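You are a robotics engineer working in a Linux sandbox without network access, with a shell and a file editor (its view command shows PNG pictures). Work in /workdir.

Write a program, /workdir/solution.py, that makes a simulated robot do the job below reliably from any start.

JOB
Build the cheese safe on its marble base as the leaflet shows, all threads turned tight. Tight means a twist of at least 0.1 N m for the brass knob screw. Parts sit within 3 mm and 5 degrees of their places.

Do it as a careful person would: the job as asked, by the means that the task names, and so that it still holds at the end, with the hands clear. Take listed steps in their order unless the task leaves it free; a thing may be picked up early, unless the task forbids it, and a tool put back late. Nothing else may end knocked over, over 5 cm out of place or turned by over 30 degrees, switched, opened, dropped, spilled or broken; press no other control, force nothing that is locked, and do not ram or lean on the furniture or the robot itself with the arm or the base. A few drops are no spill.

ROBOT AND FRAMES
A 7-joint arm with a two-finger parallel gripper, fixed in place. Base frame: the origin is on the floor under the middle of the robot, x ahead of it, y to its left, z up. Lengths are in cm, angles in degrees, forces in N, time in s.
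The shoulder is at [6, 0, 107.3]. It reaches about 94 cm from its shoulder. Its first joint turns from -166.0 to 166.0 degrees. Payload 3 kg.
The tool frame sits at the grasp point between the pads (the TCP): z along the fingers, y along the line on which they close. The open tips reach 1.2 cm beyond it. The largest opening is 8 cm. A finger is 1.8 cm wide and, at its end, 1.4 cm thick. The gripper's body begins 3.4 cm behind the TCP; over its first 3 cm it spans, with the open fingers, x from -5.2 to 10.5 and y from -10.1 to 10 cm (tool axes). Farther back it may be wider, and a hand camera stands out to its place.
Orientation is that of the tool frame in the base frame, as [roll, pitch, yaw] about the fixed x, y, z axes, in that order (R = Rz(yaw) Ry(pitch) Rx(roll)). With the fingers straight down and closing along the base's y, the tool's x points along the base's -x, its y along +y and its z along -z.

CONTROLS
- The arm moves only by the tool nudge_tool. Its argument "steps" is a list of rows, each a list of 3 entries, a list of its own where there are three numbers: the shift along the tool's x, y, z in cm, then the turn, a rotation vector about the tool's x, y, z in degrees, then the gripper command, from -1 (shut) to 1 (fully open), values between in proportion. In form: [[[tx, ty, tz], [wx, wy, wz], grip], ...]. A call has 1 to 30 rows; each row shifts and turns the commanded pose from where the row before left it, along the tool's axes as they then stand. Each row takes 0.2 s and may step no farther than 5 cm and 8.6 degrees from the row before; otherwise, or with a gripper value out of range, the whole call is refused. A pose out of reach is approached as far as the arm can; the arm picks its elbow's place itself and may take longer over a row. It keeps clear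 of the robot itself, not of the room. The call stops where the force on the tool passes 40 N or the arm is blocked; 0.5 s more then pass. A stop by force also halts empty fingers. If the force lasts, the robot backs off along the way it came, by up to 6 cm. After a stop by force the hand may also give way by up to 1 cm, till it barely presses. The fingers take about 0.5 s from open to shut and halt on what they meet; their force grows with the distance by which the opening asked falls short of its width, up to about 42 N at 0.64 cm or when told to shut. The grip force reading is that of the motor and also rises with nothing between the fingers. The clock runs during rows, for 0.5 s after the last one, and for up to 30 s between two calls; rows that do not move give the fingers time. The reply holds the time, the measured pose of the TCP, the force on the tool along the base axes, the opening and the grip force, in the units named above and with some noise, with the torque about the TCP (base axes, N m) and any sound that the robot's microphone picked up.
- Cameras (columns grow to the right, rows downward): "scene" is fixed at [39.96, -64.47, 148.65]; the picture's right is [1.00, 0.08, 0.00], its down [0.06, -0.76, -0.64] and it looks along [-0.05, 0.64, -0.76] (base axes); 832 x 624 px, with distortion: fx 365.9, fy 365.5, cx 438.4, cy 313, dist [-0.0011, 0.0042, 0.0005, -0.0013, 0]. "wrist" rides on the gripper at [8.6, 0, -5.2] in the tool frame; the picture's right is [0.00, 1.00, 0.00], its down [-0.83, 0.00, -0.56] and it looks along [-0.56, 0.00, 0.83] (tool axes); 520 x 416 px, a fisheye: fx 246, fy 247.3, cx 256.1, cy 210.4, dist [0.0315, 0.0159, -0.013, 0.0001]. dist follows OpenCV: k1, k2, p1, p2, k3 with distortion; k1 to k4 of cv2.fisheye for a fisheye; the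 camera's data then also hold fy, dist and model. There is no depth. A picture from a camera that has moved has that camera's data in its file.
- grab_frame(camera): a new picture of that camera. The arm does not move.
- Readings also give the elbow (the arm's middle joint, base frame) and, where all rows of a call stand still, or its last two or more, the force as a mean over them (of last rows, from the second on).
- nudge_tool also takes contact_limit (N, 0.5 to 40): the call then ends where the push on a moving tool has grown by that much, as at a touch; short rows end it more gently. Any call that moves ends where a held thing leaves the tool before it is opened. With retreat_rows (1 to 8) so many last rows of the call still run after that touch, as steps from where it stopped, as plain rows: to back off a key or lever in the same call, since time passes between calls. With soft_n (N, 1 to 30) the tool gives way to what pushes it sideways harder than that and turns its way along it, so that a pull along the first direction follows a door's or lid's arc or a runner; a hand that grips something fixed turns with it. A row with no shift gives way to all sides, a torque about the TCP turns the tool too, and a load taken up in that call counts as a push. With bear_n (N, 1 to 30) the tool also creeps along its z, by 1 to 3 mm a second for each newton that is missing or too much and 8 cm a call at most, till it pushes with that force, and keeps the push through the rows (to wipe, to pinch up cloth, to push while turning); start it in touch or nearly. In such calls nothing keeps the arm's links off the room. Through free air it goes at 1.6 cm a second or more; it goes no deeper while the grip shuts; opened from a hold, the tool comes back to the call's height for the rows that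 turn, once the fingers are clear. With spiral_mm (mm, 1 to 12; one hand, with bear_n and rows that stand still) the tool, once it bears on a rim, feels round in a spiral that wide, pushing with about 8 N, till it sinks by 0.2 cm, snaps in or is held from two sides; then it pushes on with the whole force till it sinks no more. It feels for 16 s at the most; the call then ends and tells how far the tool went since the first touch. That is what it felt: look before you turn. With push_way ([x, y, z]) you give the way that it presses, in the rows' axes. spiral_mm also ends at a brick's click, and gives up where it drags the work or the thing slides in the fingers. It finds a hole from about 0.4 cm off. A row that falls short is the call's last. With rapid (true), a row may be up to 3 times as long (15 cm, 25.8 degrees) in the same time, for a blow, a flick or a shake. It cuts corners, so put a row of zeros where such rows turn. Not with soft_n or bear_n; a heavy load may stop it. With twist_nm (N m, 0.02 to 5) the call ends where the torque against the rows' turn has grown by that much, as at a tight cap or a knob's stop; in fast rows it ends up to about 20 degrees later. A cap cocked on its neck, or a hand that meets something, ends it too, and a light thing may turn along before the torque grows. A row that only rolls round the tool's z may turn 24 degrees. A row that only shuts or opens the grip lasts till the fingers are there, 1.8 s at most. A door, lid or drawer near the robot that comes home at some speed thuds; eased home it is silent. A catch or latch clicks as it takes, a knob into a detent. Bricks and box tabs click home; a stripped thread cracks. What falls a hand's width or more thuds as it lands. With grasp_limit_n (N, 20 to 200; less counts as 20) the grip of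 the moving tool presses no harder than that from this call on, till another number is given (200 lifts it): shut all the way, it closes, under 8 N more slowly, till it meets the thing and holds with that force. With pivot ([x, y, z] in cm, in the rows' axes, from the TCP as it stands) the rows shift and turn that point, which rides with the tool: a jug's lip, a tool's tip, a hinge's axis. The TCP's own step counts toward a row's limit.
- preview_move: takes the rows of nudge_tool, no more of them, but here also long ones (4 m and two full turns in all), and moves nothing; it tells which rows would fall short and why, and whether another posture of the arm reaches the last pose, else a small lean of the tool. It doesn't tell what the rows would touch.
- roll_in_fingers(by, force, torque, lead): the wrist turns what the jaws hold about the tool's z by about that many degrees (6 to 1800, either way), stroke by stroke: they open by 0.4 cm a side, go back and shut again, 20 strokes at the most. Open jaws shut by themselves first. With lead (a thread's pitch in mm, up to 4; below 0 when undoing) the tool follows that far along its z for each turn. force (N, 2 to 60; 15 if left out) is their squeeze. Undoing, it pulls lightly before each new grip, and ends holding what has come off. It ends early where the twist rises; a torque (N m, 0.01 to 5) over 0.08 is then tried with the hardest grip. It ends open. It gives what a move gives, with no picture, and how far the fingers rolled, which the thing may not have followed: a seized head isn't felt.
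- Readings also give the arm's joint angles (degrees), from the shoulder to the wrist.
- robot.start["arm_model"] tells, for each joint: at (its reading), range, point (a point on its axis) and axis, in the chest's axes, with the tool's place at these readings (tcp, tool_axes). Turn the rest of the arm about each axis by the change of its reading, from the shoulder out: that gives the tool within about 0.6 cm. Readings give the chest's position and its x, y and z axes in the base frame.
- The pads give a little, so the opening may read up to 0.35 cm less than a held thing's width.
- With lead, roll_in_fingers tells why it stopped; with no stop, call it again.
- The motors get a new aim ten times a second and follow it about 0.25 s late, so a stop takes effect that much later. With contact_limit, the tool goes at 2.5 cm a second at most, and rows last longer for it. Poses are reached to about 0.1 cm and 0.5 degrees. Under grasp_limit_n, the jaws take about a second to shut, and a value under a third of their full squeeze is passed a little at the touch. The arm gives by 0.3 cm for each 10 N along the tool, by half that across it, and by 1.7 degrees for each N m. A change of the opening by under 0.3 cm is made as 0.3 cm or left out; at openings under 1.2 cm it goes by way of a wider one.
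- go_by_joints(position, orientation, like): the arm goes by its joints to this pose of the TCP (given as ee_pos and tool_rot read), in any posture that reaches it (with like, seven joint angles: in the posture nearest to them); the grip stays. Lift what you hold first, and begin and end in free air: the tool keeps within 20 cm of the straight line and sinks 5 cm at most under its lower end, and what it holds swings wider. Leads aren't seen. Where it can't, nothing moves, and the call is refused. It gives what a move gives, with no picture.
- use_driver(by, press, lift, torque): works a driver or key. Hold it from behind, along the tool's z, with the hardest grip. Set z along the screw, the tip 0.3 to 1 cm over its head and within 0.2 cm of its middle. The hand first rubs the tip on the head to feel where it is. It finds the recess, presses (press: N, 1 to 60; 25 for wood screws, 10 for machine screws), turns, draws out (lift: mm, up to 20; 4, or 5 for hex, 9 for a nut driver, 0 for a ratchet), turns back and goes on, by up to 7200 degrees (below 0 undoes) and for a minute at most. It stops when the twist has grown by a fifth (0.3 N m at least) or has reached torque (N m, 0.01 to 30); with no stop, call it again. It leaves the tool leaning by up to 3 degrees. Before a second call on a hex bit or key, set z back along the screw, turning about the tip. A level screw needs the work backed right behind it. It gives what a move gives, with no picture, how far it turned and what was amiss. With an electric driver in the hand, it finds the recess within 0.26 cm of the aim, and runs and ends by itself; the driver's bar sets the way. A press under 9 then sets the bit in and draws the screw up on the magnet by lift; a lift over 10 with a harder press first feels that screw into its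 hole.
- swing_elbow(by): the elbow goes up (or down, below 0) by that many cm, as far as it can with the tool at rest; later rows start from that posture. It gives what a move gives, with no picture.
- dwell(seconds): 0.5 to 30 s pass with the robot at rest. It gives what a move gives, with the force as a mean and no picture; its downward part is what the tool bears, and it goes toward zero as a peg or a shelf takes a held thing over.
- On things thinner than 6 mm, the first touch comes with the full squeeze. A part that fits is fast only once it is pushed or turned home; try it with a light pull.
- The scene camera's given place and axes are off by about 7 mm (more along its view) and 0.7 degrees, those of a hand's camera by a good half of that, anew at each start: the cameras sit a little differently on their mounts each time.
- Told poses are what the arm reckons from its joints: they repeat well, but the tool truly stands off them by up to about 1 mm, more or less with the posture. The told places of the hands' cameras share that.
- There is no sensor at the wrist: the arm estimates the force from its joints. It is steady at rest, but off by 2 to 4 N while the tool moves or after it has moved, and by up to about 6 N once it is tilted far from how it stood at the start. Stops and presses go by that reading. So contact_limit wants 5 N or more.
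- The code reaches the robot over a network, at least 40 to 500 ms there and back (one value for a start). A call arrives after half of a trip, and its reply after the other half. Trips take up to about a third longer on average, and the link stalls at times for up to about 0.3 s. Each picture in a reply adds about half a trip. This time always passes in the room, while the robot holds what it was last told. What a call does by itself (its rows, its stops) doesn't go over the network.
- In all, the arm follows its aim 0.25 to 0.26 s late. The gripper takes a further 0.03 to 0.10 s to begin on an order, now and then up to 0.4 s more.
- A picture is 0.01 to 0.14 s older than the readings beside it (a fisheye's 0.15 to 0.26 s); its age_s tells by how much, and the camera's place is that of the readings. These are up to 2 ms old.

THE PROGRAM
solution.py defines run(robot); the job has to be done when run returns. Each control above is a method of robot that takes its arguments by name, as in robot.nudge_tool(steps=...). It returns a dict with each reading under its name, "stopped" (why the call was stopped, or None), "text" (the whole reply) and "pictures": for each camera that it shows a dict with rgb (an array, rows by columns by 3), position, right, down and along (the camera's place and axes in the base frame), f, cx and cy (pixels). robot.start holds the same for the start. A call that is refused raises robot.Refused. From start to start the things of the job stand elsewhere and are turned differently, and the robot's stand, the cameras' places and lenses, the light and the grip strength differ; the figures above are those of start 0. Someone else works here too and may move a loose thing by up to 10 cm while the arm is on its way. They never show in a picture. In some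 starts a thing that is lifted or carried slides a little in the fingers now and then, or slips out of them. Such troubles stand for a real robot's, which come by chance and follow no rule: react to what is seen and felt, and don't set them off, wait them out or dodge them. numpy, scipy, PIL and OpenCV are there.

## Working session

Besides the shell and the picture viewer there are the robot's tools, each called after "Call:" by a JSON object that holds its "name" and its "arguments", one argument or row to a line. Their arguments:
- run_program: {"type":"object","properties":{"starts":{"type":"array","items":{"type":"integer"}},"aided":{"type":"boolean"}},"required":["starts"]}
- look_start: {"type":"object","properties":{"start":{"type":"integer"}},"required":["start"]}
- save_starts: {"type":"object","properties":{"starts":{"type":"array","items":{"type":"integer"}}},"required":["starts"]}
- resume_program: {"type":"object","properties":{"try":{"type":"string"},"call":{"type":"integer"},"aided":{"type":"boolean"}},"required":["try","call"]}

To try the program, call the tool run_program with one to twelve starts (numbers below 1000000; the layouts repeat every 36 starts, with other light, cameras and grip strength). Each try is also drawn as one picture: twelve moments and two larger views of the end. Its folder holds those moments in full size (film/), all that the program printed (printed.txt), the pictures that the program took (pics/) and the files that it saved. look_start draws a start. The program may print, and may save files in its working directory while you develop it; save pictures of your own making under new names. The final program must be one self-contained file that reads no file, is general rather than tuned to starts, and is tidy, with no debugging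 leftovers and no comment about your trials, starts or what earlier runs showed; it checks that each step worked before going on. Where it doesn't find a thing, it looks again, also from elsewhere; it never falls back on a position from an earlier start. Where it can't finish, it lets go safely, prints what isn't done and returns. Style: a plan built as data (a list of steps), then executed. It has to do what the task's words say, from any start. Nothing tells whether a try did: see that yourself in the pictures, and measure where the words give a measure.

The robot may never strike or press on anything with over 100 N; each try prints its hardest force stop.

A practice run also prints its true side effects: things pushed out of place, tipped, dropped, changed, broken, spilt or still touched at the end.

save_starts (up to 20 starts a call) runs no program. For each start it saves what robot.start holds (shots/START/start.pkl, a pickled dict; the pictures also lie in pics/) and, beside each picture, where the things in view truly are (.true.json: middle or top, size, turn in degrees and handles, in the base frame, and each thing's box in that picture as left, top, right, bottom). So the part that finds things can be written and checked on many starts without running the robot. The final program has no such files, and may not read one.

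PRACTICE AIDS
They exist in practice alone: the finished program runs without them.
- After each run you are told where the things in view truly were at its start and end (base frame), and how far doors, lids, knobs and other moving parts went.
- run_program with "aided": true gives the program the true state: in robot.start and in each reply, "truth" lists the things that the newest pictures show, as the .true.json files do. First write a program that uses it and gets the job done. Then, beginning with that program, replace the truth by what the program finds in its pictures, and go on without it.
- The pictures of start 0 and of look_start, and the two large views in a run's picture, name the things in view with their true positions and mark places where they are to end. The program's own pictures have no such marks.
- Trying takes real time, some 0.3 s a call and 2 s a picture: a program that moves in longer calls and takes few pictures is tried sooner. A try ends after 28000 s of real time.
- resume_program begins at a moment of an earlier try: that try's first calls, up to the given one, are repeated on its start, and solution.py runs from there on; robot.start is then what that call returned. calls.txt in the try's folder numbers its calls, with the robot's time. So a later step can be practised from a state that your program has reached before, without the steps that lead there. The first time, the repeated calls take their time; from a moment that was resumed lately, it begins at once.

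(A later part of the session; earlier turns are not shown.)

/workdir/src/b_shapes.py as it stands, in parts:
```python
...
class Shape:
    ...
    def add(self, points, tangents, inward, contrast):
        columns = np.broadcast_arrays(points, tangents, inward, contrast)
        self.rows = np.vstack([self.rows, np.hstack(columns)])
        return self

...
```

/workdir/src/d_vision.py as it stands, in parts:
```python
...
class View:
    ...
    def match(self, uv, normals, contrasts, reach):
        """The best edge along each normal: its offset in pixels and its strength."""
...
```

```bash
cd /workdir && cat > dev/lint.py <<'EOF'
"""lint of the final build: unused names, shadowed globals, long lines"""
import ast,re,glob,builtins,collections
s=''.join(open(f).read() for f in sorted(glob.glob('/workdir/src/*.py')))
s=''.join(l for l in s.splitlines(True) if not re.match(r'\s*dbg\w*\(',l))
t=ast.parse(s); L=s.splitlines()
for i,l in enumerate(L,1):
    if len(l)>120: print('long',i,len(l),l.strip()[:70])
    if l!=l.rstrip(): print('trailing',i)
loads=collections.Counter(n.id for n in ast.walk(t) if isinstance(n,ast.Name) and isinstance(n.ctx,ast.Load))
attrs=collections.Counter(n.attr for n in ast.walk(t) if isinstance(n,ast.Attribute) and isinstance(n.ctx,ast.Load))
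G=set()
for n in t.body:
    if isinstance(n,(ast.FunctionDef,ast.ClassDef)): G.add(n.name)
    elif isinstance(n,(ast.Import,ast.ImportFrom)): G|={(a.asname or a.name) for a in n.names}
    elif isinstance(n,ast.Assign): G|={m.id for x in n.targets for m in ast.walk(x) if isinstance(m,ast.Name)}
print('unused globals',[g for g in G if not loads[g]])
for c in t.body:
    if isinstance(c,ast.ClassDef):
        for f in c.body:
            if isinstance(f,ast.FunctionDef) and not f.name.startswith('__') and not attrs[f.name]: print('unused method',c.name,f.name)
print('unread attrs',{n.attr for n in ast.walk(t) if isinstance(n,ast.Attribute) and isinstance(n.ctx,ast.Store) and not attrs[n.attr]})
for f in ast.walk(t):
    if isinstance(f,ast.FunctionDef):
        st={n.id for n in ast.walk(f) if isinstance(n,ast.Name) and isinstance(n.ctx,ast.Store)}|{a.arg for a in f.args.args}
        ld={n.id for n in ast.walk(f) if isinstance(n,ast.Name) and isinstance(n.ctx,ast.Load)}
        u=st-ld-{'_','self'}
        if u: print('unused local',f.name,u)
        sh=st&(G|set(dir(builtins)))-{'_'}
        if sh: print('shadows',f.name,sh)
alls={n.id for n in ast.walk(t) if isinstance(n,ast.Name) and isinstance(n.ctx,ast.Store)}|{a.arg for a in ast.walk(t) if isinstance(a,ast.arg)}|{n.name for n in ast.walk(t) if isinstance(n,(ast.FunctionDef,ast.ExceptHandler))}
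print('undefined',set(loads)-G-alls-set(dir(builtins))); print(len(L),'lines')
EOF
python3 dev/lint.py
```

```text
long 1648 121 merits = [(score + fit.quality - 0.8 if part.kind == "screw" else fit.
long 1810 122 """Poses that describe a part equally well: upright ones if there are 
long 1837 122 edges = [tipped_up(pose, short)((grasp.p[0], -0.3 * np.sign(pose.R[2, 
long 1930 124 can = np.logical_and.accumulate((heights + nose[2] < rear[2] + 0.05) &
long 2121 121 if part.kind != "panel" and any(norm(part.pose.p - p) < 1.5 + 0.3 * le
long 2371 123 arm.feel(tool(release if release > 0.05 else -0.35, offset), 9 if carr
unused globals ['run']
unread attrs set()
shadows table_height_of {'count'}
shadows novelty {'around'}
shadows ring {'count'}
shadows candidates {'count'}
shadows discord {'count'}
shadows at {'count'}
shadows spots {'count'}
shadows guesses {'count'}
unused local plan {'ease'}
undefined set()
2779 lines
```

```bash
cd /workdir && cat src/d_vision.py src/e_search.py
```

```text
# ------------------------------------------------------------------------------------ vision

def hand_shape(opening):
    """The fingers and the palm in the tool's frame, as far as they block the wrist camera."""
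    hand, inner = Shape().block((-30, -30, -30), (2.6, 30, -3.7)), opening / 2
    for side in (1, -1):
        for half, near, far, low, high in ((1.0, 0.0, 1.5, -1.2, 1.25), (1.15, 0.5, 2.4, -2.2, -0.3),
                                           (1.3, 0.2, 3.0, -4.0, -1.6)):
            ys = sorted((side * (inner + near), side * (inner + far)))
            hand.block((-half, ys[0], low), (half, ys[1], high))
    return hand


def told_camera(picture):
    axes = np.array([picture[name] for name in ("right", "down", "along")], float).T
    return Pose(picture["position"], Rotation.from_matrix(axes).as_matrix())


def edge_strength(step, contrast):
    """How strong a step in colour is, where it is of the expected kind."""
    grey = step.mean(-1, keepdims=True)
    plain = np.sqrt(3 * grey[..., 0] ** 2 + 4 * ((step - grey) ** 2).sum(-1))
    return np.where(contrast.any(-1), np.maximum((step * contrast).sum(-1), 0), plain)


class View:
    """A wrist picture with the tool's pose and the camera's mount on the tool."""

    def __init__(self, picture, tool, opening, mount):
        self.image = cv2.GaussianBlur(picture["rgb"].astype(np.float32), (0, 0), 0.7)
        self.focal = np.array([picture["f"], picture["fy"]])
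        self.centre = np.array([picture["cx"], picture["cy"]])
        self.distortion = np.r_[1, picture["dist"]][::-1]
        self.tool, self.hand = tool, hand_shape(opening)
        self.blockers = []              # (shape, pose) of known things that may be in the way
        self.earlier = None             # a view from the same pose
        self.camera = tool @ mount

    def imagined(self, tool, blockers):
        """The same camera on the tool at another pose, to foresee what it would show."""
        view = copy(self)
        view.tool, view.camera, view.blockers = tool, tool @ self.tool.inverse() @ self.camera, blockers
        return view

    def project(self, points, camera=None):
        q = (camera or self.camera).inverse()(points)
        radius = np.hypot(q[..., 0], q[..., 1]) + 1e-12
        angle = np.arctan2(radius, q[..., 2])
        scale = angle * np.polyval(self.distortion, np.minimum(angle, 1.6) ** 2) / radius
        return q[..., :2] * scale[..., None] * self.focal + self.centre

    def rays(self, uv):
        """The directions in which pixels look."""
        flat, angles = (uv - self.centre) / self.focal, np.linspace(0, 1.6, 200)
        angle = np.interp(np.linalg.norm(flat, axis=1), angles * np.polyval(self.distortion, angles ** 2), angles)
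        return np.c_[unit(flat) * np.sin(angle)[:, None], np.cos(angle)] @ self.camera.R.T

    def frames(self, uv):
        """Which pixels lie well inside the picture and its round field."""
        half = np.array(self.image.shape[1::-1]) / 2
        return (np.abs(uv - half) < half - 6).all(-1) & (np.linalg.norm(uv - half, axis=-1) < half[0] - 8)

    def shows(self, points):
        """Which points lie in the picture and are not behind the hand or a blocker."""
        inside = self.frames(self.project(points))
        for shape, pose in [(self.hand, self.tool)] + self.blockers:
            back = pose.inverse()
            inside[inside] = ~shape.hides(back(self.camera.p), back(points[inside]), 0.11)
        return inside

    def sample(self, uv, image=None):
        uv = np.asarray(uv, np.float32)
        return cv2.remap(self.image if image is None else image, uv[..., 0], uv[..., 1],
                         cv2.INTER_CUBIC, borderMode=cv2.BORDER_REPLICATE)

    def sight(self, shape, pose):
        """The edges of a shape that this view should show: points, normals in the picture, contrasts."""
        eye = pose.inverse()(self.camera.p)
        rows = shape.edges(eye)
        rows = rows[~shape.hides(eye, rows[:, :3], -0.03)]
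        points = pose(rows[:, :3])
        keep = self.shows(points)
        rows, points = rows[keep], points[keep]
        uv = self.project(points)
        along = self.project(points + 0.02 * rows[:, 3:6] @ pose.R.T) - uv
        inward = self.project(points + 0.02 * rows[:, 6:9] @ pose.R.T) - uv
        normals = unit(along)[:, ::-1] * (1, -1)
        normals *= np.where((normals * inward).sum(1) < 0, -1, 1)[:, None]
        return rows[:, :3], uv, normals, rows[:, 9:]

    def profiles(self, uv, normals, contrasts, reach):
        """How strongly an edge shows at each half pixel along each normal, from -reach to reach."""
        offsets = np.arange(-reach - 0.5, reach + 0.75, 0.5)
        line = uv[:, None] + offsets[None, :, None] * normals[:, None]
        side = normals[:, None, ::-1] * (1, -1)
        colours = sum(self.sample(line + s * side) for s in (-1.2, 0, 1.2)) / 3
        return offsets[1:-1], edge_strength(colours[:, 2:] - colours[:, :-2], contrasts[:, None])

    def match(self, uv, normals, contrasts, reach):
        """The best edge along each normal: its offset in pixels and its strength."""
        offsets, strength = self.profiles(uv, normals, contrasts, reach + 0.5)
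        left, middle, right = strength[:, :-2], strength[:, 1:-1], strength[:, 2:]
        peaks = np.where((middle >= left) & (middle > right), middle, 0)
        best = (np.sqrt(peaks) * np.exp(-0.5 * (offsets[1:-1] / reach) ** 2)).argmax(1)
        i = np.arange(len(uv))
        a, b, c = left[i, best], middle[i, best], right[i, best]
        fine = np.clip(0.5 * (a - c) / np.minimum(a - 2 * b + c, -1e-6), -0.5, 0.5)
        return offsets[1:-1][best] + 0.5 * fine, peaks[i, best]


class Fit:
    """The outcome of an edge fit."""

    def __init__(self, x, errors, strengths):
        self.x, self.count = x, len(errors)
        self.agreeing = (np.abs(errors) < 0.8) & (strengths > 2.5)
        self.quality = float(self.agreeing.mean()) if self.count else 0.0
        self.pose = None

    def support(self, chance=0.45):
        """How many more points agree than chance would give."""
        return (self.quality - chance) * self.count


def fit_edges(sightings, spread, reaches, start=None):
    """Fits parameters x, whose prior is zero with the given spread, to the edges in the pictures.

    Each sighting is (view, shape, place); place(x) gives the shape's pose and the camera's.
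    """
    spread = np.array(spread, float)
    free = np.flatnonzero(spread > 0)
    x = np.zeros(len(spread)) if start is None else np.array(start, float)
    errors = strengths = np.zeros(0)
    for reach in reaches:
        found = []
        for view, shape, place in sightings:
            pose, view.camera = place(x)
            points, uv, normals, contrasts = view.sight(shape, pose)
            if len(points):
                offsets, strength = view.match(uv, normals, contrasts, reach)
                found.append((view, place, points, normals, (uv * normals).sum(1) + offsets, strength))
        if not found:
            return Fit(x, np.zeros(0), np.zeros(0))

        def residuals(x):
            parts = []
            for view, place, points, normals, aims, _ in found:
                pose, camera = place(x)
                parts.append((view.project(pose(points), camera) * normals).sum(1) - aims)
            return np.concatenate(parts)

        strengths = np.concatenate([entry[-1] for entry in found])
        errors = residuals(x)
        slopes = np.array([residuals(x + 1e-3 * np.eye(len(x))[i]) - errors for i in free]).T / 1e-3
        trust = strengths ** 2 / (strengths ** 2 + 36)
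        prior, step = spread[free] ** -2, np.zeros(len(free))
        for scale in np.geomspace(reach, max(0.35, reach / 5), 6):
            weights = trust / (1 + ((errors + slopes @ step) / scale) ** 2) ** 2
            step = -np.linalg.solve(slopes.T @ (slopes * weights[:, None]) + np.diag(prior),
                                    slopes.T @ (weights * errors) + prior * x[free])
        x[free] += step
        errors = errors + slopes @ step
    return Fit(x, errors, strengths)


def grid(**axes):
    """All combinations of shifts (x, y, z) and turns (rx, ry, rz), each given as (extent, step)."""
    ticks = [np.arange(-extent, extent + step / 2, step) for extent, step in
             (axes.get(name, (0, 1)) for name in ("x", "y", "z", "rx", "ry", "rz"))]
    return np.stack(np.meshgrid(*ticks), -1).reshape(-1, 6)


def edge_scorer(views, shape, pose, frame):
    """A function that tells how well a shape's edges show after each of some moves of a frame."""
    within, sights = frame.inverse() @ pose, []
    for view in views:
        points, _, normals, contrasts = view.sight(shape, pose)
        pick = np.random.default_rng(0).permutation(len(points))[:200 // len(views)]
        if len(pick):
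            sights.append((view, within(points[pick]), normals[pick], contrasts[pick]))

    def scores(moves, width=1.5):
        turns, total = turn(moves[:, 3:]).transpose(0, 2, 1), np.zeros(len(moves))
        for view, points, normals, contrasts in sights:
            uv = view.project(frame(points @ turns + moves[:, None, :3]))
            strength = edge_strength(view.sample(uv + width * normals) - view.sample(uv - width * normals), contrasts)
            total += (strength ** 2 / (strength ** 2 + 15 ** 2)).sum(1)
        return total

    return scores


def sweep(views, shape, pose, frame, moves):
    """The poses that the moves of a frame give a shape, those whose edges show best first."""
    scorer = edge_scorer(views, shape, pose, frame)
    scores = np.concatenate([scorer(batch) for batch in np.array_split(moves, len(moves) // 1000 + 1)])
    while scores.max() > 0:
        best = moves[scores.argmax()]
        yield frame.varied(best) @ frame.inverse() @ pose
        scores[(np.abs(moves - best) <= 0.21 * np.ptp(moves, axis=0)).all(1)] = 0


def climb(views, shape, pose, frame, size):
    """Breeds moves of a frame, of about the given size, toward the pose at which a shape's edges show best."""
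    scorer, rng, best = edge_scorer(views, shape, pose, frame), np.random.default_rng(0), np.zeros((30, 6))
    for scale in np.geomspace(1, 0.12, 7):
        moves = np.vstack([best, np.tile(best, (19, 1)) + scale * np.array(size) * rng.normal(size=(570, 6))])
        best = moves[np.argsort(-scorer(moves, 1.5 + 1.5 * scale), kind="stable")[:30]]
    return frame.varied(best[0]) @ frame.inverse() @ pose


def fit_pose(views, shape, pose, spread, frame=None, moves=None, enough=0.88, reaches=(4, 3, 2, 1.5, 1.5)):
    """Refines a shape's pose. The spread says how far it may shift and turn in the given frame.

    Where that doesn't fit well enough, it starts again from the most promising of the moves.
    """
    frame = frame or pose
    within = frame.inverse() @ pose

    def refine(start):
        origin = start @ within.inverse()
        fit = fit_edges([(view, shape, lambda x, view=view: (origin.varied(x) @ within, view.camera))
                         for view in views], spread, reaches)
        fit.pose = origin.varied(fit.x) @ within
        return fit

    near = refine(pose)
    if moves is None or near.quality >= enough:
        return near
    others = [refine(start) for start in islice(sweep(views, shape, pose, frame, moves), 3)]
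    return max([near] + others, key=lambda fit: fit.quality + 0.05 * (fit is near))
# ------------------------------------------------------------------------------------ search

CELL = 0.25


def tints(rgb):
    """Brightness, greenness and blueness on a log scale, where light adds a constant to each."""
    red, green, blue = np.moveaxis(np.log(np.maximum(rgb, 0) + 6), -1, 0)
    return np.stack([(red + green + blue) / 3, green - red, blue - green], -1)


def materials(view, table_tint):
    """How much each pixel looks like each material, from 0 to 255, judged against the table's wood."""
    light, green, blue = np.moveaxis(tints(view.image) - table_tint, -1, 0)

    def ramp(value, low, high):
        return np.clip((value - low) / (high - low), 0, 1)

    lit = ramp(light, -1.3, -0.8)
    shares = {"white": lit * ramp(blue + green, 0.08, 0.2) * ramp(blue, 0.02, 0.1) * ramp(blue, 0.6, 0.45),
              "green": lit * ramp(green - 0.5 * blue, 0.14, 0.28),
              "orange": lit * ramp(blue + green, -0.3, -0.55),
              "blue": ramp(blue, 0.4, 0.6) * ramp(green, 0.1, 0.25),
              "dark": ramp(light, -0.45, -1.1),
              "beech": ramp(light, -0.3, 0) * ramp(green, -0.015, -0.05) * ramp(blue, -0.35, -0.2),
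              "wood": lit * ramp(abs(blue), 0.16, 0.08) * ramp(abs(green), 0.12, 0.06),
              "light": ramp(light, -1.5, 1.5), "cool": ramp(blue, -0.6, 0.6)}
    return {name: (255 * share).astype(np.uint8) for name, share in shares.items()}


def patch(outer, inner=0.0, at=((0, 0),)):
    """Points between two outlines about each centre; an outline is a radius or a rectangle's sides."""
    ticks = np.arange(-100, 101) * CELL
    points = np.stack(np.meshgrid(ticks, ticks), -1).reshape(-1, 2)

    def within(size):
        if np.isscalar(size):
            return np.linalg.norm(points, axis=1) < size
        return (np.abs(points) < np.array(size) / 2).all(1)

    return np.vstack([points[within(outer) & ~within(inner)] + centre for centre in at])


def leaflet_looks():
    looks = [("wood", 0, patch((40, 2), at=[(0, -2)]), 0.4), ("white", 0, patch((40, 2), at=[(0, -2)]), -0.6)]
    for z in (2.2, 4.5, 10.7):
        y = z / np.tan(np.radians(LEAFLET_SLOPE))
        looks += [("white", z, patch((41, 1.2), at=[(0, y)]), 0.2),
                  ("white", z, patch((2, 1.2), at=[(-19.5, y), (19.5, y)]), 0.15),
                  ("white", z, patch((2, 1.2), at=[(-23, y), (23, y)]), -0.15)]
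    return looks


# For each thing: the turn after which it looks the same, the least score that counts as a find, and
# what it shows from above, as (material, height, points, weight).
LOOKS = {
    "base": (90, 0.2, [("white", SLAB, patch((17.8, 17.8), 6.5), 0.9),
                        ("white", SLAB, patch((23, 23), (20, 20)), -0.9),
                        ("dark", SLAB, patch((1.6, 1.6), at=CORNERS), 0.3)]),
    "roof": (90, 0.5, [("green", ROOF_PLATE, patch((17.5, 17.5)), 1.0),
                       ("green", ROOF_PLATE, patch((22, 22), (19, 19)), -0.8)]),
    "rack": (180, 0.2, [("orange", RACK_HIGH, patch((14.6, 15.6)), 0.7),
                        ("orange", RACK_HIGH, patch((19, 20), (16.5, 17.5)), -0.5),
                        ("green", SEAT + PANEL_HIGH, patch((12.5, 0.6), at=SLOTS), 0.6)]),
    "block": (360, 0.4, [("orange", BLOCK_HIGH, patch((5.6, 10.6)), 0.8),
                         ("orange", BLOCK_HIGH, patch((9, 14), (7, 12)), -0.5),
                         ("blue", 20.0, patch(1.3, at=[(0, 3.2)]), 0.7)]),
    "stand": (90, 0.2, [("orange", SLAB, patch((10.6, 10.6)), 0.8),
                        ("orange", SLAB, patch((15, 15), (12.5, 12.5)), -0.8),
                        ("beech", SEAT + POST_HIGH, patch((1.8, 1.8), at=PITS), 0.3)]),
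    "shelf": (36, 0.25, [("beech", 0.6, patch(5.2, 2), 0.5), ("beech", 0.6, patch(7, 5.8), -0.5),
                        ("dark", 0.6, patch(0.3, at=[3.6 * toward(a)[:2] for a in range(0, 360, 36)]), 0.5),
                        ("dark", 0.6, patch(5.2, 2), -0.8), ("dark", SHELF_HIGH, patch(0.6), 0.4)]),
    "leaflet": (360, 0.45, leaflet_looks()),
    "knob": (0, 0.4, [("white", KNOB_HIGH, patch(1.5, 0.5), 1.0), ("white", KNOB_HIGH, patch(3.8, 2.6), -1.2)]),
    "sleeve": (0, 0.3, [("dark", SLEEVE_HIGH, patch(0.6), 1.0), ("dark", SLEEVE_HIGH, patch(1.2, 0.9), -0.9),
                        ("beech", SLEEVE_HIGH, patch(1.2, 0.9), 0.3)]),
}


class Chart:
    """Several views laid over each other on level planes, to find things by what they show there."""

    def __init__(self, views, table_tint, table_z, low, high):
        self.views, self.table_z, self.low = views, table_z, np.round(low)
        ticks = [np.arange(a, b) + 1.5 * CELL for a, b in zip(self.low, high)]
        self.nodes = np.stack(np.meshgrid(*ticks), -1)
        self.size = tuple(round(len(t) / CELL) for t in ticks)
        self.places = self.low + CELL * np.stack(np.meshgrid(*map(np.arange, self.size)), -1)
        self.images = [materials(view, table_tint) for view in views]
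        self.layers = {}

    def layer(self, material, height):
        """A material on a level plane, as a mean over the views that favours those from above."""
        if (material, height) not in self.layers:
            points = np.dstack([self.nodes, np.full(self.nodes.shape[:2], self.table_z + height)])
            total, weights = 0, 2e-3
            for view, image in zip(self.views, self.images):
                steep = np.maximum(unit(view.camera.p - points)[..., 2], 0) ** 4
                shown = steep > 0.002
                shown[shown] = view.shows(points[shown])
                weight = cv2.resize(cv2.erode((steep * shown).astype(np.float32), None), self.size)
                uv = cv2.resize(view.project(points).astype(np.float32), self.size)
                total = total + weight * cv2.remap(image[material], uv, None, cv2.INTER_LINEAR)
                weights = weights + weight
            self.layers[material, height] = total / weights / 255
        return self.layers[material, height]

    def scores(self, looks, yaw):
        """How well a thing with that heading would explain the pictures, for each place."""
        kernels = {}
        for material, height, points, weight in looks:
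            cells = np.round(points @ turn(yaw * Z)[:2, :2].T / CELL).astype(int)
            kernels.setdefault((material, height), []).append(np.c_[cells, np.full(len(cells), weight / len(cells))])
        total = 0
        for key, entries in kernels.items():
            entries = np.vstack(entries)
            cells = entries[:, :2].astype(int)
            half = np.abs(cells).max(0)
            kernel = np.zeros(2 * half[::-1] + 1, np.float32)
            np.add.at(kernel, tuple((cells + half).T[::-1]), entries[:, 2])
            total = total + cv2.filter2D(self.layer(*key), -1, kernel, borderType=cv2.BORDER_CONSTANT)
        return total

    def candidates(self, looks, yaws, allowed, count):
        """The best-scoring upright poses where the mask allows, as (score, pose)."""
        best, best_yaw = np.full(self.size[::-1], -9.0), np.zeros(self.size[::-1])
        for yaw in yaws:
            score = self.scores(looks, yaw)
            best_yaw[score > best] = yaw
            best = np.maximum(best, score)
        best[~allowed] = -9
        found = []
        for _ in range(count):
            at = np.unravel_index(best.argmax(), best.shape)
            found.append((best[at], Pose.upright([*self.places[at], self.table_z], best_yaw[at])))
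            best[np.linalg.norm(self.places - self.places[at], axis=-1) < 3] = -9
        return found

    def within(self, points):
        """The mask of the points' convex outline."""
        mask = np.zeros(self.size[::-1], np.uint8)
        cv2.fillConvexPoly(mask, cv2.convexHull(((points[:, :2] - self.low) / CELL).astype(np.int32)), 1)
        return mask > 0

    def table_poses(self):
        """Where the table's outline shows best."""
        slope = sum(np.hypot(*np.gradient(cv2.GaussianBlur(self.layer(material, 0), (0, 0), 3)))
                    for material in ("light", "cool"))
        self.layers["edge", 0] = slope / (slope + 0.005)
        rim, inward = TABLE.rows[:, :2], TABLE.rows[:, 6:8]
        looks = [("edge", 0, rim, 1.0), ("edge", 0, np.vstack([rim + by * inward for by in (2.5, 4)]), -1.0)]
        return [pose for _, pose in self.candidates(looks, range(180), self.places[..., 0] > 25, 5)]


def spots_in_reach(nearest, z):
    return np.array([around(r, a, z) for r in range(nearest, 92, 2) for a in np.arange(-30, 100, 1.5)])


def table_height_of(views):
    """The level at which the views agree best in their colours."""
    images = [tints(cv2.GaussianBlur(view.image, (0, 0), 2)) * np.float32([0.3, 1, 1]) for view in views]
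    level = spots_in_reach(46, 0)

    def discord(z):
        points = level + z * Z
        seen = np.array([view.shows(points) & (unit(view.camera.p - points)[:, 2] > 0.55) for view in views])
        samples = np.array([view.sample(view.project(points)[None], image)[0]
                            for view, image in zip(views, images)])
        count = np.maximum(seen.sum(0), 1)
        mean = (seen[..., None] * samples).sum(0) / count[:, None]
        return (seen * np.linalg.norm(samples - mean, axis=-1)).sum() / (count - 1).sum()

    return min(np.arange(58.0, 90.0), key=discord)


def table_tint_of(views, z):
    """The commonest tint on the table's plane within the arm's reach."""
    points = spots_in_reach(56, z)
    samples = np.vstack([tints(view.sample(view.project(points)[None])[0])[
        view.shows(points) & (unit(view.camera.p - points)[:, 2] > 0.7)] for view in views])
    tint = np.median(samples[samples[:, 2] < np.percentile(samples[:, 2], 70)], 0)
    for _ in range(4):
        tint = np.median(samples[(np.abs(samples - tint) < (0.4, 0.06, 0.08)).all(1)], 0)
    return tint
```

```bash
cd /workdir && cat src/e_tracing.py; cat dev/sub.py
```

```text
# ------------------------------------------------------------------------------ fallen parts

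BINS, BIN_OFFSET, BIN_SIZE = (32, 56, 80), (22, 24, 44), np.float32([0.12, 0.025, 0.035])
SLID_ON_TABLE = grid(x=(1.5, 0.15), y=(1.5, 0.15), rz=(4.5, 1.5))
UPRIGHT, UPSIDE_DOWN, ON_SIDE = np.eye(3), turn(180 * unit(X + Y)), turn(90 * X)
# How a part may lie on something level. Any other way counts as leaning.
LANDINGS = {"sleeve": [UPRIGHT, ON_SIDE], "shelf": [UPRIGHT], "post": [UPRIGHT, ON_SIDE], "panel": [ON_SIDE],
            "roof": [UPRIGHT], "knob": [UPRIGHT, UPSIDE_DOWN, ON_SIDE], "screw": [UPSIDE_DOWN, turn(77 * X)],
            "driver": [ON_SIDE]}
HANGINGS = {"screw": [(UPRIGHT, SHANK - 0.1)]}      # how a part may hang in a slot, and how deep
# The turns about its middle after which a part fills about the same space.
LOOKALIKES = {"post": [turn(a * Z) for a in range(45, 360, 45)], "driver": [turn(90 * Z)], "panel": [turn(90 * Y)],
              "roof": [turn(45 * Z)], "screw": [UPSIDE_DOWN]}


def colour_bins(view, on_table, kind):
    """Each pixel's colour relative to the table's around it, which evens out the light, as suits a kind of part."""
    scale = 70 if kind in ("shelf", "roof") else 20
    colours = tints(cv2.GaussianBlur(view.image, (0, 0), 0.7))
    small, weights = colours[::4, ::4], np.float32(on_table[::4, ::4, None])
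    trust = weights
    for _ in range(3):
        sums = np.dstack([small * trust, trust])
        sums = cv2.GaussianBlur(sums, (0, 0), scale / 4) + 0.02 * sums.mean((0, 1))
        table = sums[..., :3] / (sums[..., 3:] + 1e-9)
        trust = weights / (1 + (((small - table) / BIN_SIZE) ** 2).sum(-1, keepdims=True) ** 2)
    colours -= cv2.resize(np.float32(table), colours.shape[1::-1])
    if kind != "screw":     # brass keeps its hue in the dark, else only blue does
        colours[(colours[..., 0] < -1) & (colours[..., 2] < 0.5)] = (-1.5, 0, 0)
    return np.ravel_multi_index(np.moveaxis((colours / BIN_SIZE + BIN_OFFSET).astype(int), -1, 0), BINS, mode="clip")


def faded(bins, share):
    """The colours that lie a share of the way from the table's to the given ones."""
    offsets = np.transpose(np.unravel_index(bins, BINS)) - BIN_OFFSET
    return np.ravel_multi_index(np.round(BIN_OFFSET + share * offsets).astype(int).T, BINS)


def chance_for(kind):
    """The share of a part's edges that may agree by chance. Those of a panel count only where they are green."""
    return 0.3 if kind == "panel" else 0.45


def palette(bins, spread):
    """How common each colour is among the given ones, with some spread in brightness."""
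    counts = np.bincount(bins, minlength=np.prod(BINS)).reshape(BINS) / max(len(bins), 1)
    return ndimage.gaussian_filter(counts.astype(np.float32), (spread, 0.8, 0.8)).ravel()


def render(view, items, margin):
    """For each pixel, the distance to the nearest of the (shape, pose) items and its index; -1 for none."""
    height, width = view.image.shape[:2]
    uv = np.stack(np.meshgrid(np.arange(0.5, width, 2), np.arange(0.5, height, 2)), -1).reshape(-1, 2)
    rays, eye, far = view.rays(uv), view.camera.p, 200.0
    distances, indices = np.where(view.frames(uv), far, 0), np.full(len(uv), -1)
    for index, (shape, pose) in enumerate(items + [(view.hand, view.tool)]):
        back, offset = pose.inverse(), pose(shape.middle) - eye
        beyond = norm(offset) ** 2 - (norm(np.ptp(shape.cloud, axis=0)) / 2 + margin) ** 2
        near = np.flatnonzero((rays @ offset > np.sqrt(max(beyond, 0))) | (beyond < 0))
        hit = far * shape.entries(back(eye), back(eye + far * rays[near]), margin)
        nearer = hit < distances[near]
        distances[near[nearer]], indices[near[nearer]] = hit[nearer], index
    return [np.kron(a.reshape(height // 2, -1), np.ones((2, 2), a.dtype))
            for a in (distances.astype(np.float32), indices.astype(np.int8))]


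def novelty(view, distances):
    """From 0 to 1, how much each pixel differs from the earlier view, but for changes of light and tiny shifts."""
    height, width = distances.shape
    uv = np.stack(np.meshgrid(np.arange(width), np.arange(height)), -1).reshape(-1, 2)
    points = view.camera.p + view.rays(uv) * np.maximum(distances, 10).reshape(-1, 1)
    then = view.earlier.sample(view.earlier.project(points).reshape(height, width, 2))
    change = np.nan_to_num(np.log((view.image + 25) / (then + 25)))
    light = np.exp((cv2.medianBlur(np.uint8(np.clip(128 + 200 * change, 0, 255)), 25) - 128.0) / 200)
    now, around = (view.image + 25) / light, np.ones((3, 3))
    change = np.nan_to_num(np.log(now / np.clip(now, cv2.erode(then + 25, around), cv2.dilate(then + 25, around))))
    grey = change.mean(-1, keepdims=True)
    size = (grey[..., 0] ** 2 + 4 * ((change - grey) ** 2).sum(-1)) ** 2
    return size / (size + 0.2 ** 4)


class Clues:
    """Where pictures show a part's colours in place of what is known to be there, and something new.

    The scene's first item is the table.
    """

    def __init__(self, views, scene, part):
        self.views, self.kind, self.shape = views, part.kind, FALLEN_SHAPES[part.kind]
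        self.scene, self.relief, self.floor = scene, Relief(scene, 0), Relief(scene[:1], 0)
        self.distances, indices = map(np.array, zip(*(render(view, scene, 0.2) for view in views)))
        self.distances[indices < 0] = 0
        bins = np.array([colour_bins(view, index == 0, part.kind) for view, index in zip(views, indices)])
        signs = np.zeros(bins.shape, np.float32)
        for index in np.unique(indices):
            where = indices == index
            signs[where] = ((part.colours / (part.colours + palette(bins[where], 0.7) + 2e-4)) ** 2)[bins[where]]
        signs = [(sign + novelty(view, distances)) / 2 if view.earlier else sign
                 for view, distances, sign in zip(views, self.distances, signs)]
        self.signs = [(sign + cv2.morphologyEx(sign, cv2.MORPH_CLOSE, np.ones((7, 7)))) / 2 for sign in signs]
        self.size = np.ptp(self.shape.cloud, axis=0)
        points = (np.random.default_rng(0).random((20000, 3)) - 0.5) * (self.size + 2) + self.shape.middle
        depths, gap = self.shape.depths(points), min(0.9, 0.4 * self.size.max())
        self.inside, self.outside = points[depths > 0], points[(depths < -gap / 2) & (depths > -gap)]

    def at(self, points):
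        """From 0 to 1, how much the pictures speak for the part being at each point."""
        total, count = 0, min(1.0, 0.2 * len(self.views))
        for view, distances, signs in zip(self.views, self.distances, self.signs):
            u, v = np.clip(view.project(points) + 0.5, 0, np.array(signs.shape[::-1]) - 1).astype(int).T
            shown = np.linalg.norm(points - view.camera.p, axis=-1) < distances[v, u].T + 0.6
            total, count = total + shown * signs[v, u].T, count + shown
        return total / count

    def cover(self, pose):
        """How well the part would cover the clues, as far as it is not sunk into something."""
        within, without = (self.at(points[points[:, 2] > self.relief.at(points)])
                           for points in (pose(self.inside[:150]), pose(self.outside[:300])))
        return within.mean() - without.mean() if len(within) and len(without) else 0.0

    def spots(self, low, high, count):
        """The likeliest places for the part in a box, among those that are near to something it could rest on."""
        size = self.size
        ticks = [np.arange(a, b, np.clip(size.min() / 2, 0.5, 0.9)) for a, b in zip(low, high)]
        level = np.stack(np.meshgrid(*ticks[:2], [0.0], indexing="ij"), -1)[:, :, 0]
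        score = ndimage.uniform_filter(np.stack([np.float32(self.at(level + z * Z)) for z in ticks[2]], -1), 2)
        best = np.argsort(-score, axis=None)[:20000]
        spots = np.transpose([t[i] for t, i in zip(ticks, np.unravel_index(best, score.shape))])
        spots = spots[spots[:, 2] - self.relief.widened(2).at(spots) < size.max() + 0.3]
        for _ in range(count):
            if len(spots):
                yield spots[0]
                spots = spots[np.linalg.norm((spots - spots[0])[:, :2], axis=1) > 3]

    def settle(self, spot):
        """Breeds resting poses around a spot toward those that cover the clues best.

        Gives the best score, and (pose, whether it is level) for each of the part's landings, for leaning,
        and for being wedged in among things that may have given way.
        """
        shape, size, rng, relief = self.shape, self.size, np.random.default_rng(0), self.relief.widened(-0.25)
        landings = [(R, 0) for R in LANDINGS[self.kind]] + HANGINGS.get(self.kind, []) + [(None, 0), (None, 12)]
        score, found = 0.0, []
        for landing, sunk in landings:
            level = landing is not None
            inside, outside = (points[points[:, 2] > (sunk if level and sunk else -np.inf)][:number]
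                               for points, number in ((self.inside, 50), (self.outside, 40)))
            centre = inside.mean(0)
            R = turn(rng.uniform(0, 360, (200, 1)) * Z) @ landing if level else Rotation.random(1000, rng).as_matrix()
            p = spot - np.einsum("nij,nj->ni", R, rng.choice(inside, len(R)) - centre)
            for scale in np.geomspace(1, 0.12, 14):
                turns = R.transpose(0, 2, 1)
                bodies = (shape.cloud - centre) @ turns + p[:, None]
                over = relief.gap(bodies)
                p[:, 2] -= np.clip(0 if not level else np.inf, over, np.minimum(over + sunk, self.floor.gap(bodies)))
                within, without = (self.at((points - centre) @ turns + p[:, None]) for points in (inside, outside))
                scores = within.mean(1) - 0.7 * without.mean(1)
                best = np.argsort(-scores)[:12 if level else 40]
                pose = Pose(p[best[0]], R[best[0]]) @ Pose(-centre)
                jolts = rng.normal(size=(8 * len(best), 6)) * scale * (1, 1, 1, not level, not level, 1)
                jolts[:len(best)] = 0
                p = np.tile(p[best], (8, 1)) + jolts[:, :3] * (0.15 + 0.04 * size.max())
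                R = turn(jolts[:, 3:] * 90 / (3 + size.max())) @ np.tile(R[best], (8, 1, 1))
            score, found = max(score, scores.max()), found + [(pose, level)]
        return score, found

    def misfit(self, pose):
        """How far the part would hover over what is known, and how much of it would be sunk into that."""
        points = pose(self.shape.cloud)
        if self.kind == "screw":        # its shank may be in a slot
            depths = (self.relief.widened(-0.25).at(points) - points[:, 2])[self.shape.cloud[:, 2] > SHANK]
        else:
            depths = np.max([shape.depths(at.inverse()(points)) for shape, at in self.scene], 0)
        return max(self.relief.widened(1).gap(points), 0) + 4 * np.clip(depths - 0.1, 0, 0.5).mean()

    def merit(self, fit):
        """How much speaks for a fit. So few of the screw's edges show that those of a slot could outnumber them."""
        if self.kind != "screw":
            return fit.support(chance_for(self.kind))
        level = min(abs(fit.pose.lean - lean) for lean in (0, 77, 180)) < 4
        return fit.quality + self.cover(fit.pose) + 0.15 * level

    def fit_lookalikes(self, views, pose, level):
        """Of the poses nearby that fill about the same space, the best fit. A misfit counts against its quality."""
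        shape, scale, fits = self.shape, min(1.0, self.size.max() / 5), []

        def refined(start, *options):
            fit = fit_fallen(views, self.kind, start, *options)
            fit.quality = fit.quality * min(1.0, fit.count / 45) - 0.3 * self.misfit(fit.pose)
            return fit

        for R in [np.eye(3)] + LOOKALIKES.get(self.kind, []):
            start = turned_about_middle(shape, pose, R)
            frame = Pose(start(shape.middle), None if level else start.R)
            if level:
                start = next(sweep(views, shape, start, frame, scale * SLID_ON_TABLE), start)
            else:
                start = climb(views, shape, start, frame, [0.5 * scale] * 3 + [5, 5, 10 * (self.kind not in SPINLESS)])
            fits.append(refined(start, level, 0.5))
        return refined(max(fits, key=self.merit).pose, False, 0.3)


def turned_about_middle(shape, pose, R):
    return pose @ Pose(shape.middle - R @ shape.middle, R)


def fit_fallen(views, kind, pose, level=False, doubt=1.0):
    """Refines the pose of a part that may lie anyhow, or that stays as level as it is."""
    shape = FALLEN_SHAPES[kind]
    tips, spin = min(8.0, 40 / np.ptp(shape.cloud, axis=0).max()), 0 if kind in SPINLESS else 6
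    frame = Pose(pose(shape.middle), None if level else pose.R)
    spread = doubt * np.array([0.4, 0.4, 0, 0, 0, 6] if level else [0.4, 0.4, 0.4, tips, tips, spin])
    fit = fit_pose(views, shape, pose, spread, frame, reaches=(7, 5, 4, 3, 2, 1.5, 1.5)[-3 - round(4 * doubt):])
    dbg_fit(kind, views, shape, pose, fit, "fallen")
    return fit


def turn_by_grooves(views, pose):
    """The quarter turn of an upright post after which its grooves lie where its top shows dark notches."""
    notches = pose([[POST_HIGH * Z + out * toward(yaw) + side * toward(yaw + 90)
                     for out in (0.68, 0.82, 0.95) for side in (-0.15, 0, 0.15)] for yaw in range(0, 360, 90)])
    brightness = sum((np.log(view.sample(view.project(notches)).sum(-1) + 10).mean(1) for view in views
                      if view.shows(pose([(POST_HIGH + 0.2) * Z]))[0]), np.zeros(4))
    return 90 * int((brightness + np.roll(brightness, -1)).argmin())
def sub(f,a,b,n=1):
    f=f if '/' in f else __import__('glob').glob('/workdir/src/'+f+'*')[0]
    s=open(f).read(); assert s.count(a)>=1,(f,a); open(f,'w').write(s.replace(a,b,n))
def between(f,a,b,new):
    f=f if '/' in f else __import__('glob').glob('/workdir/src/'+f+'*')[0]
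    s=open(f).read(); i=s.index(a); j=s.index(b,i) if b else len(s); open(f,'w').write(s[:i]+new+s[j:])
```

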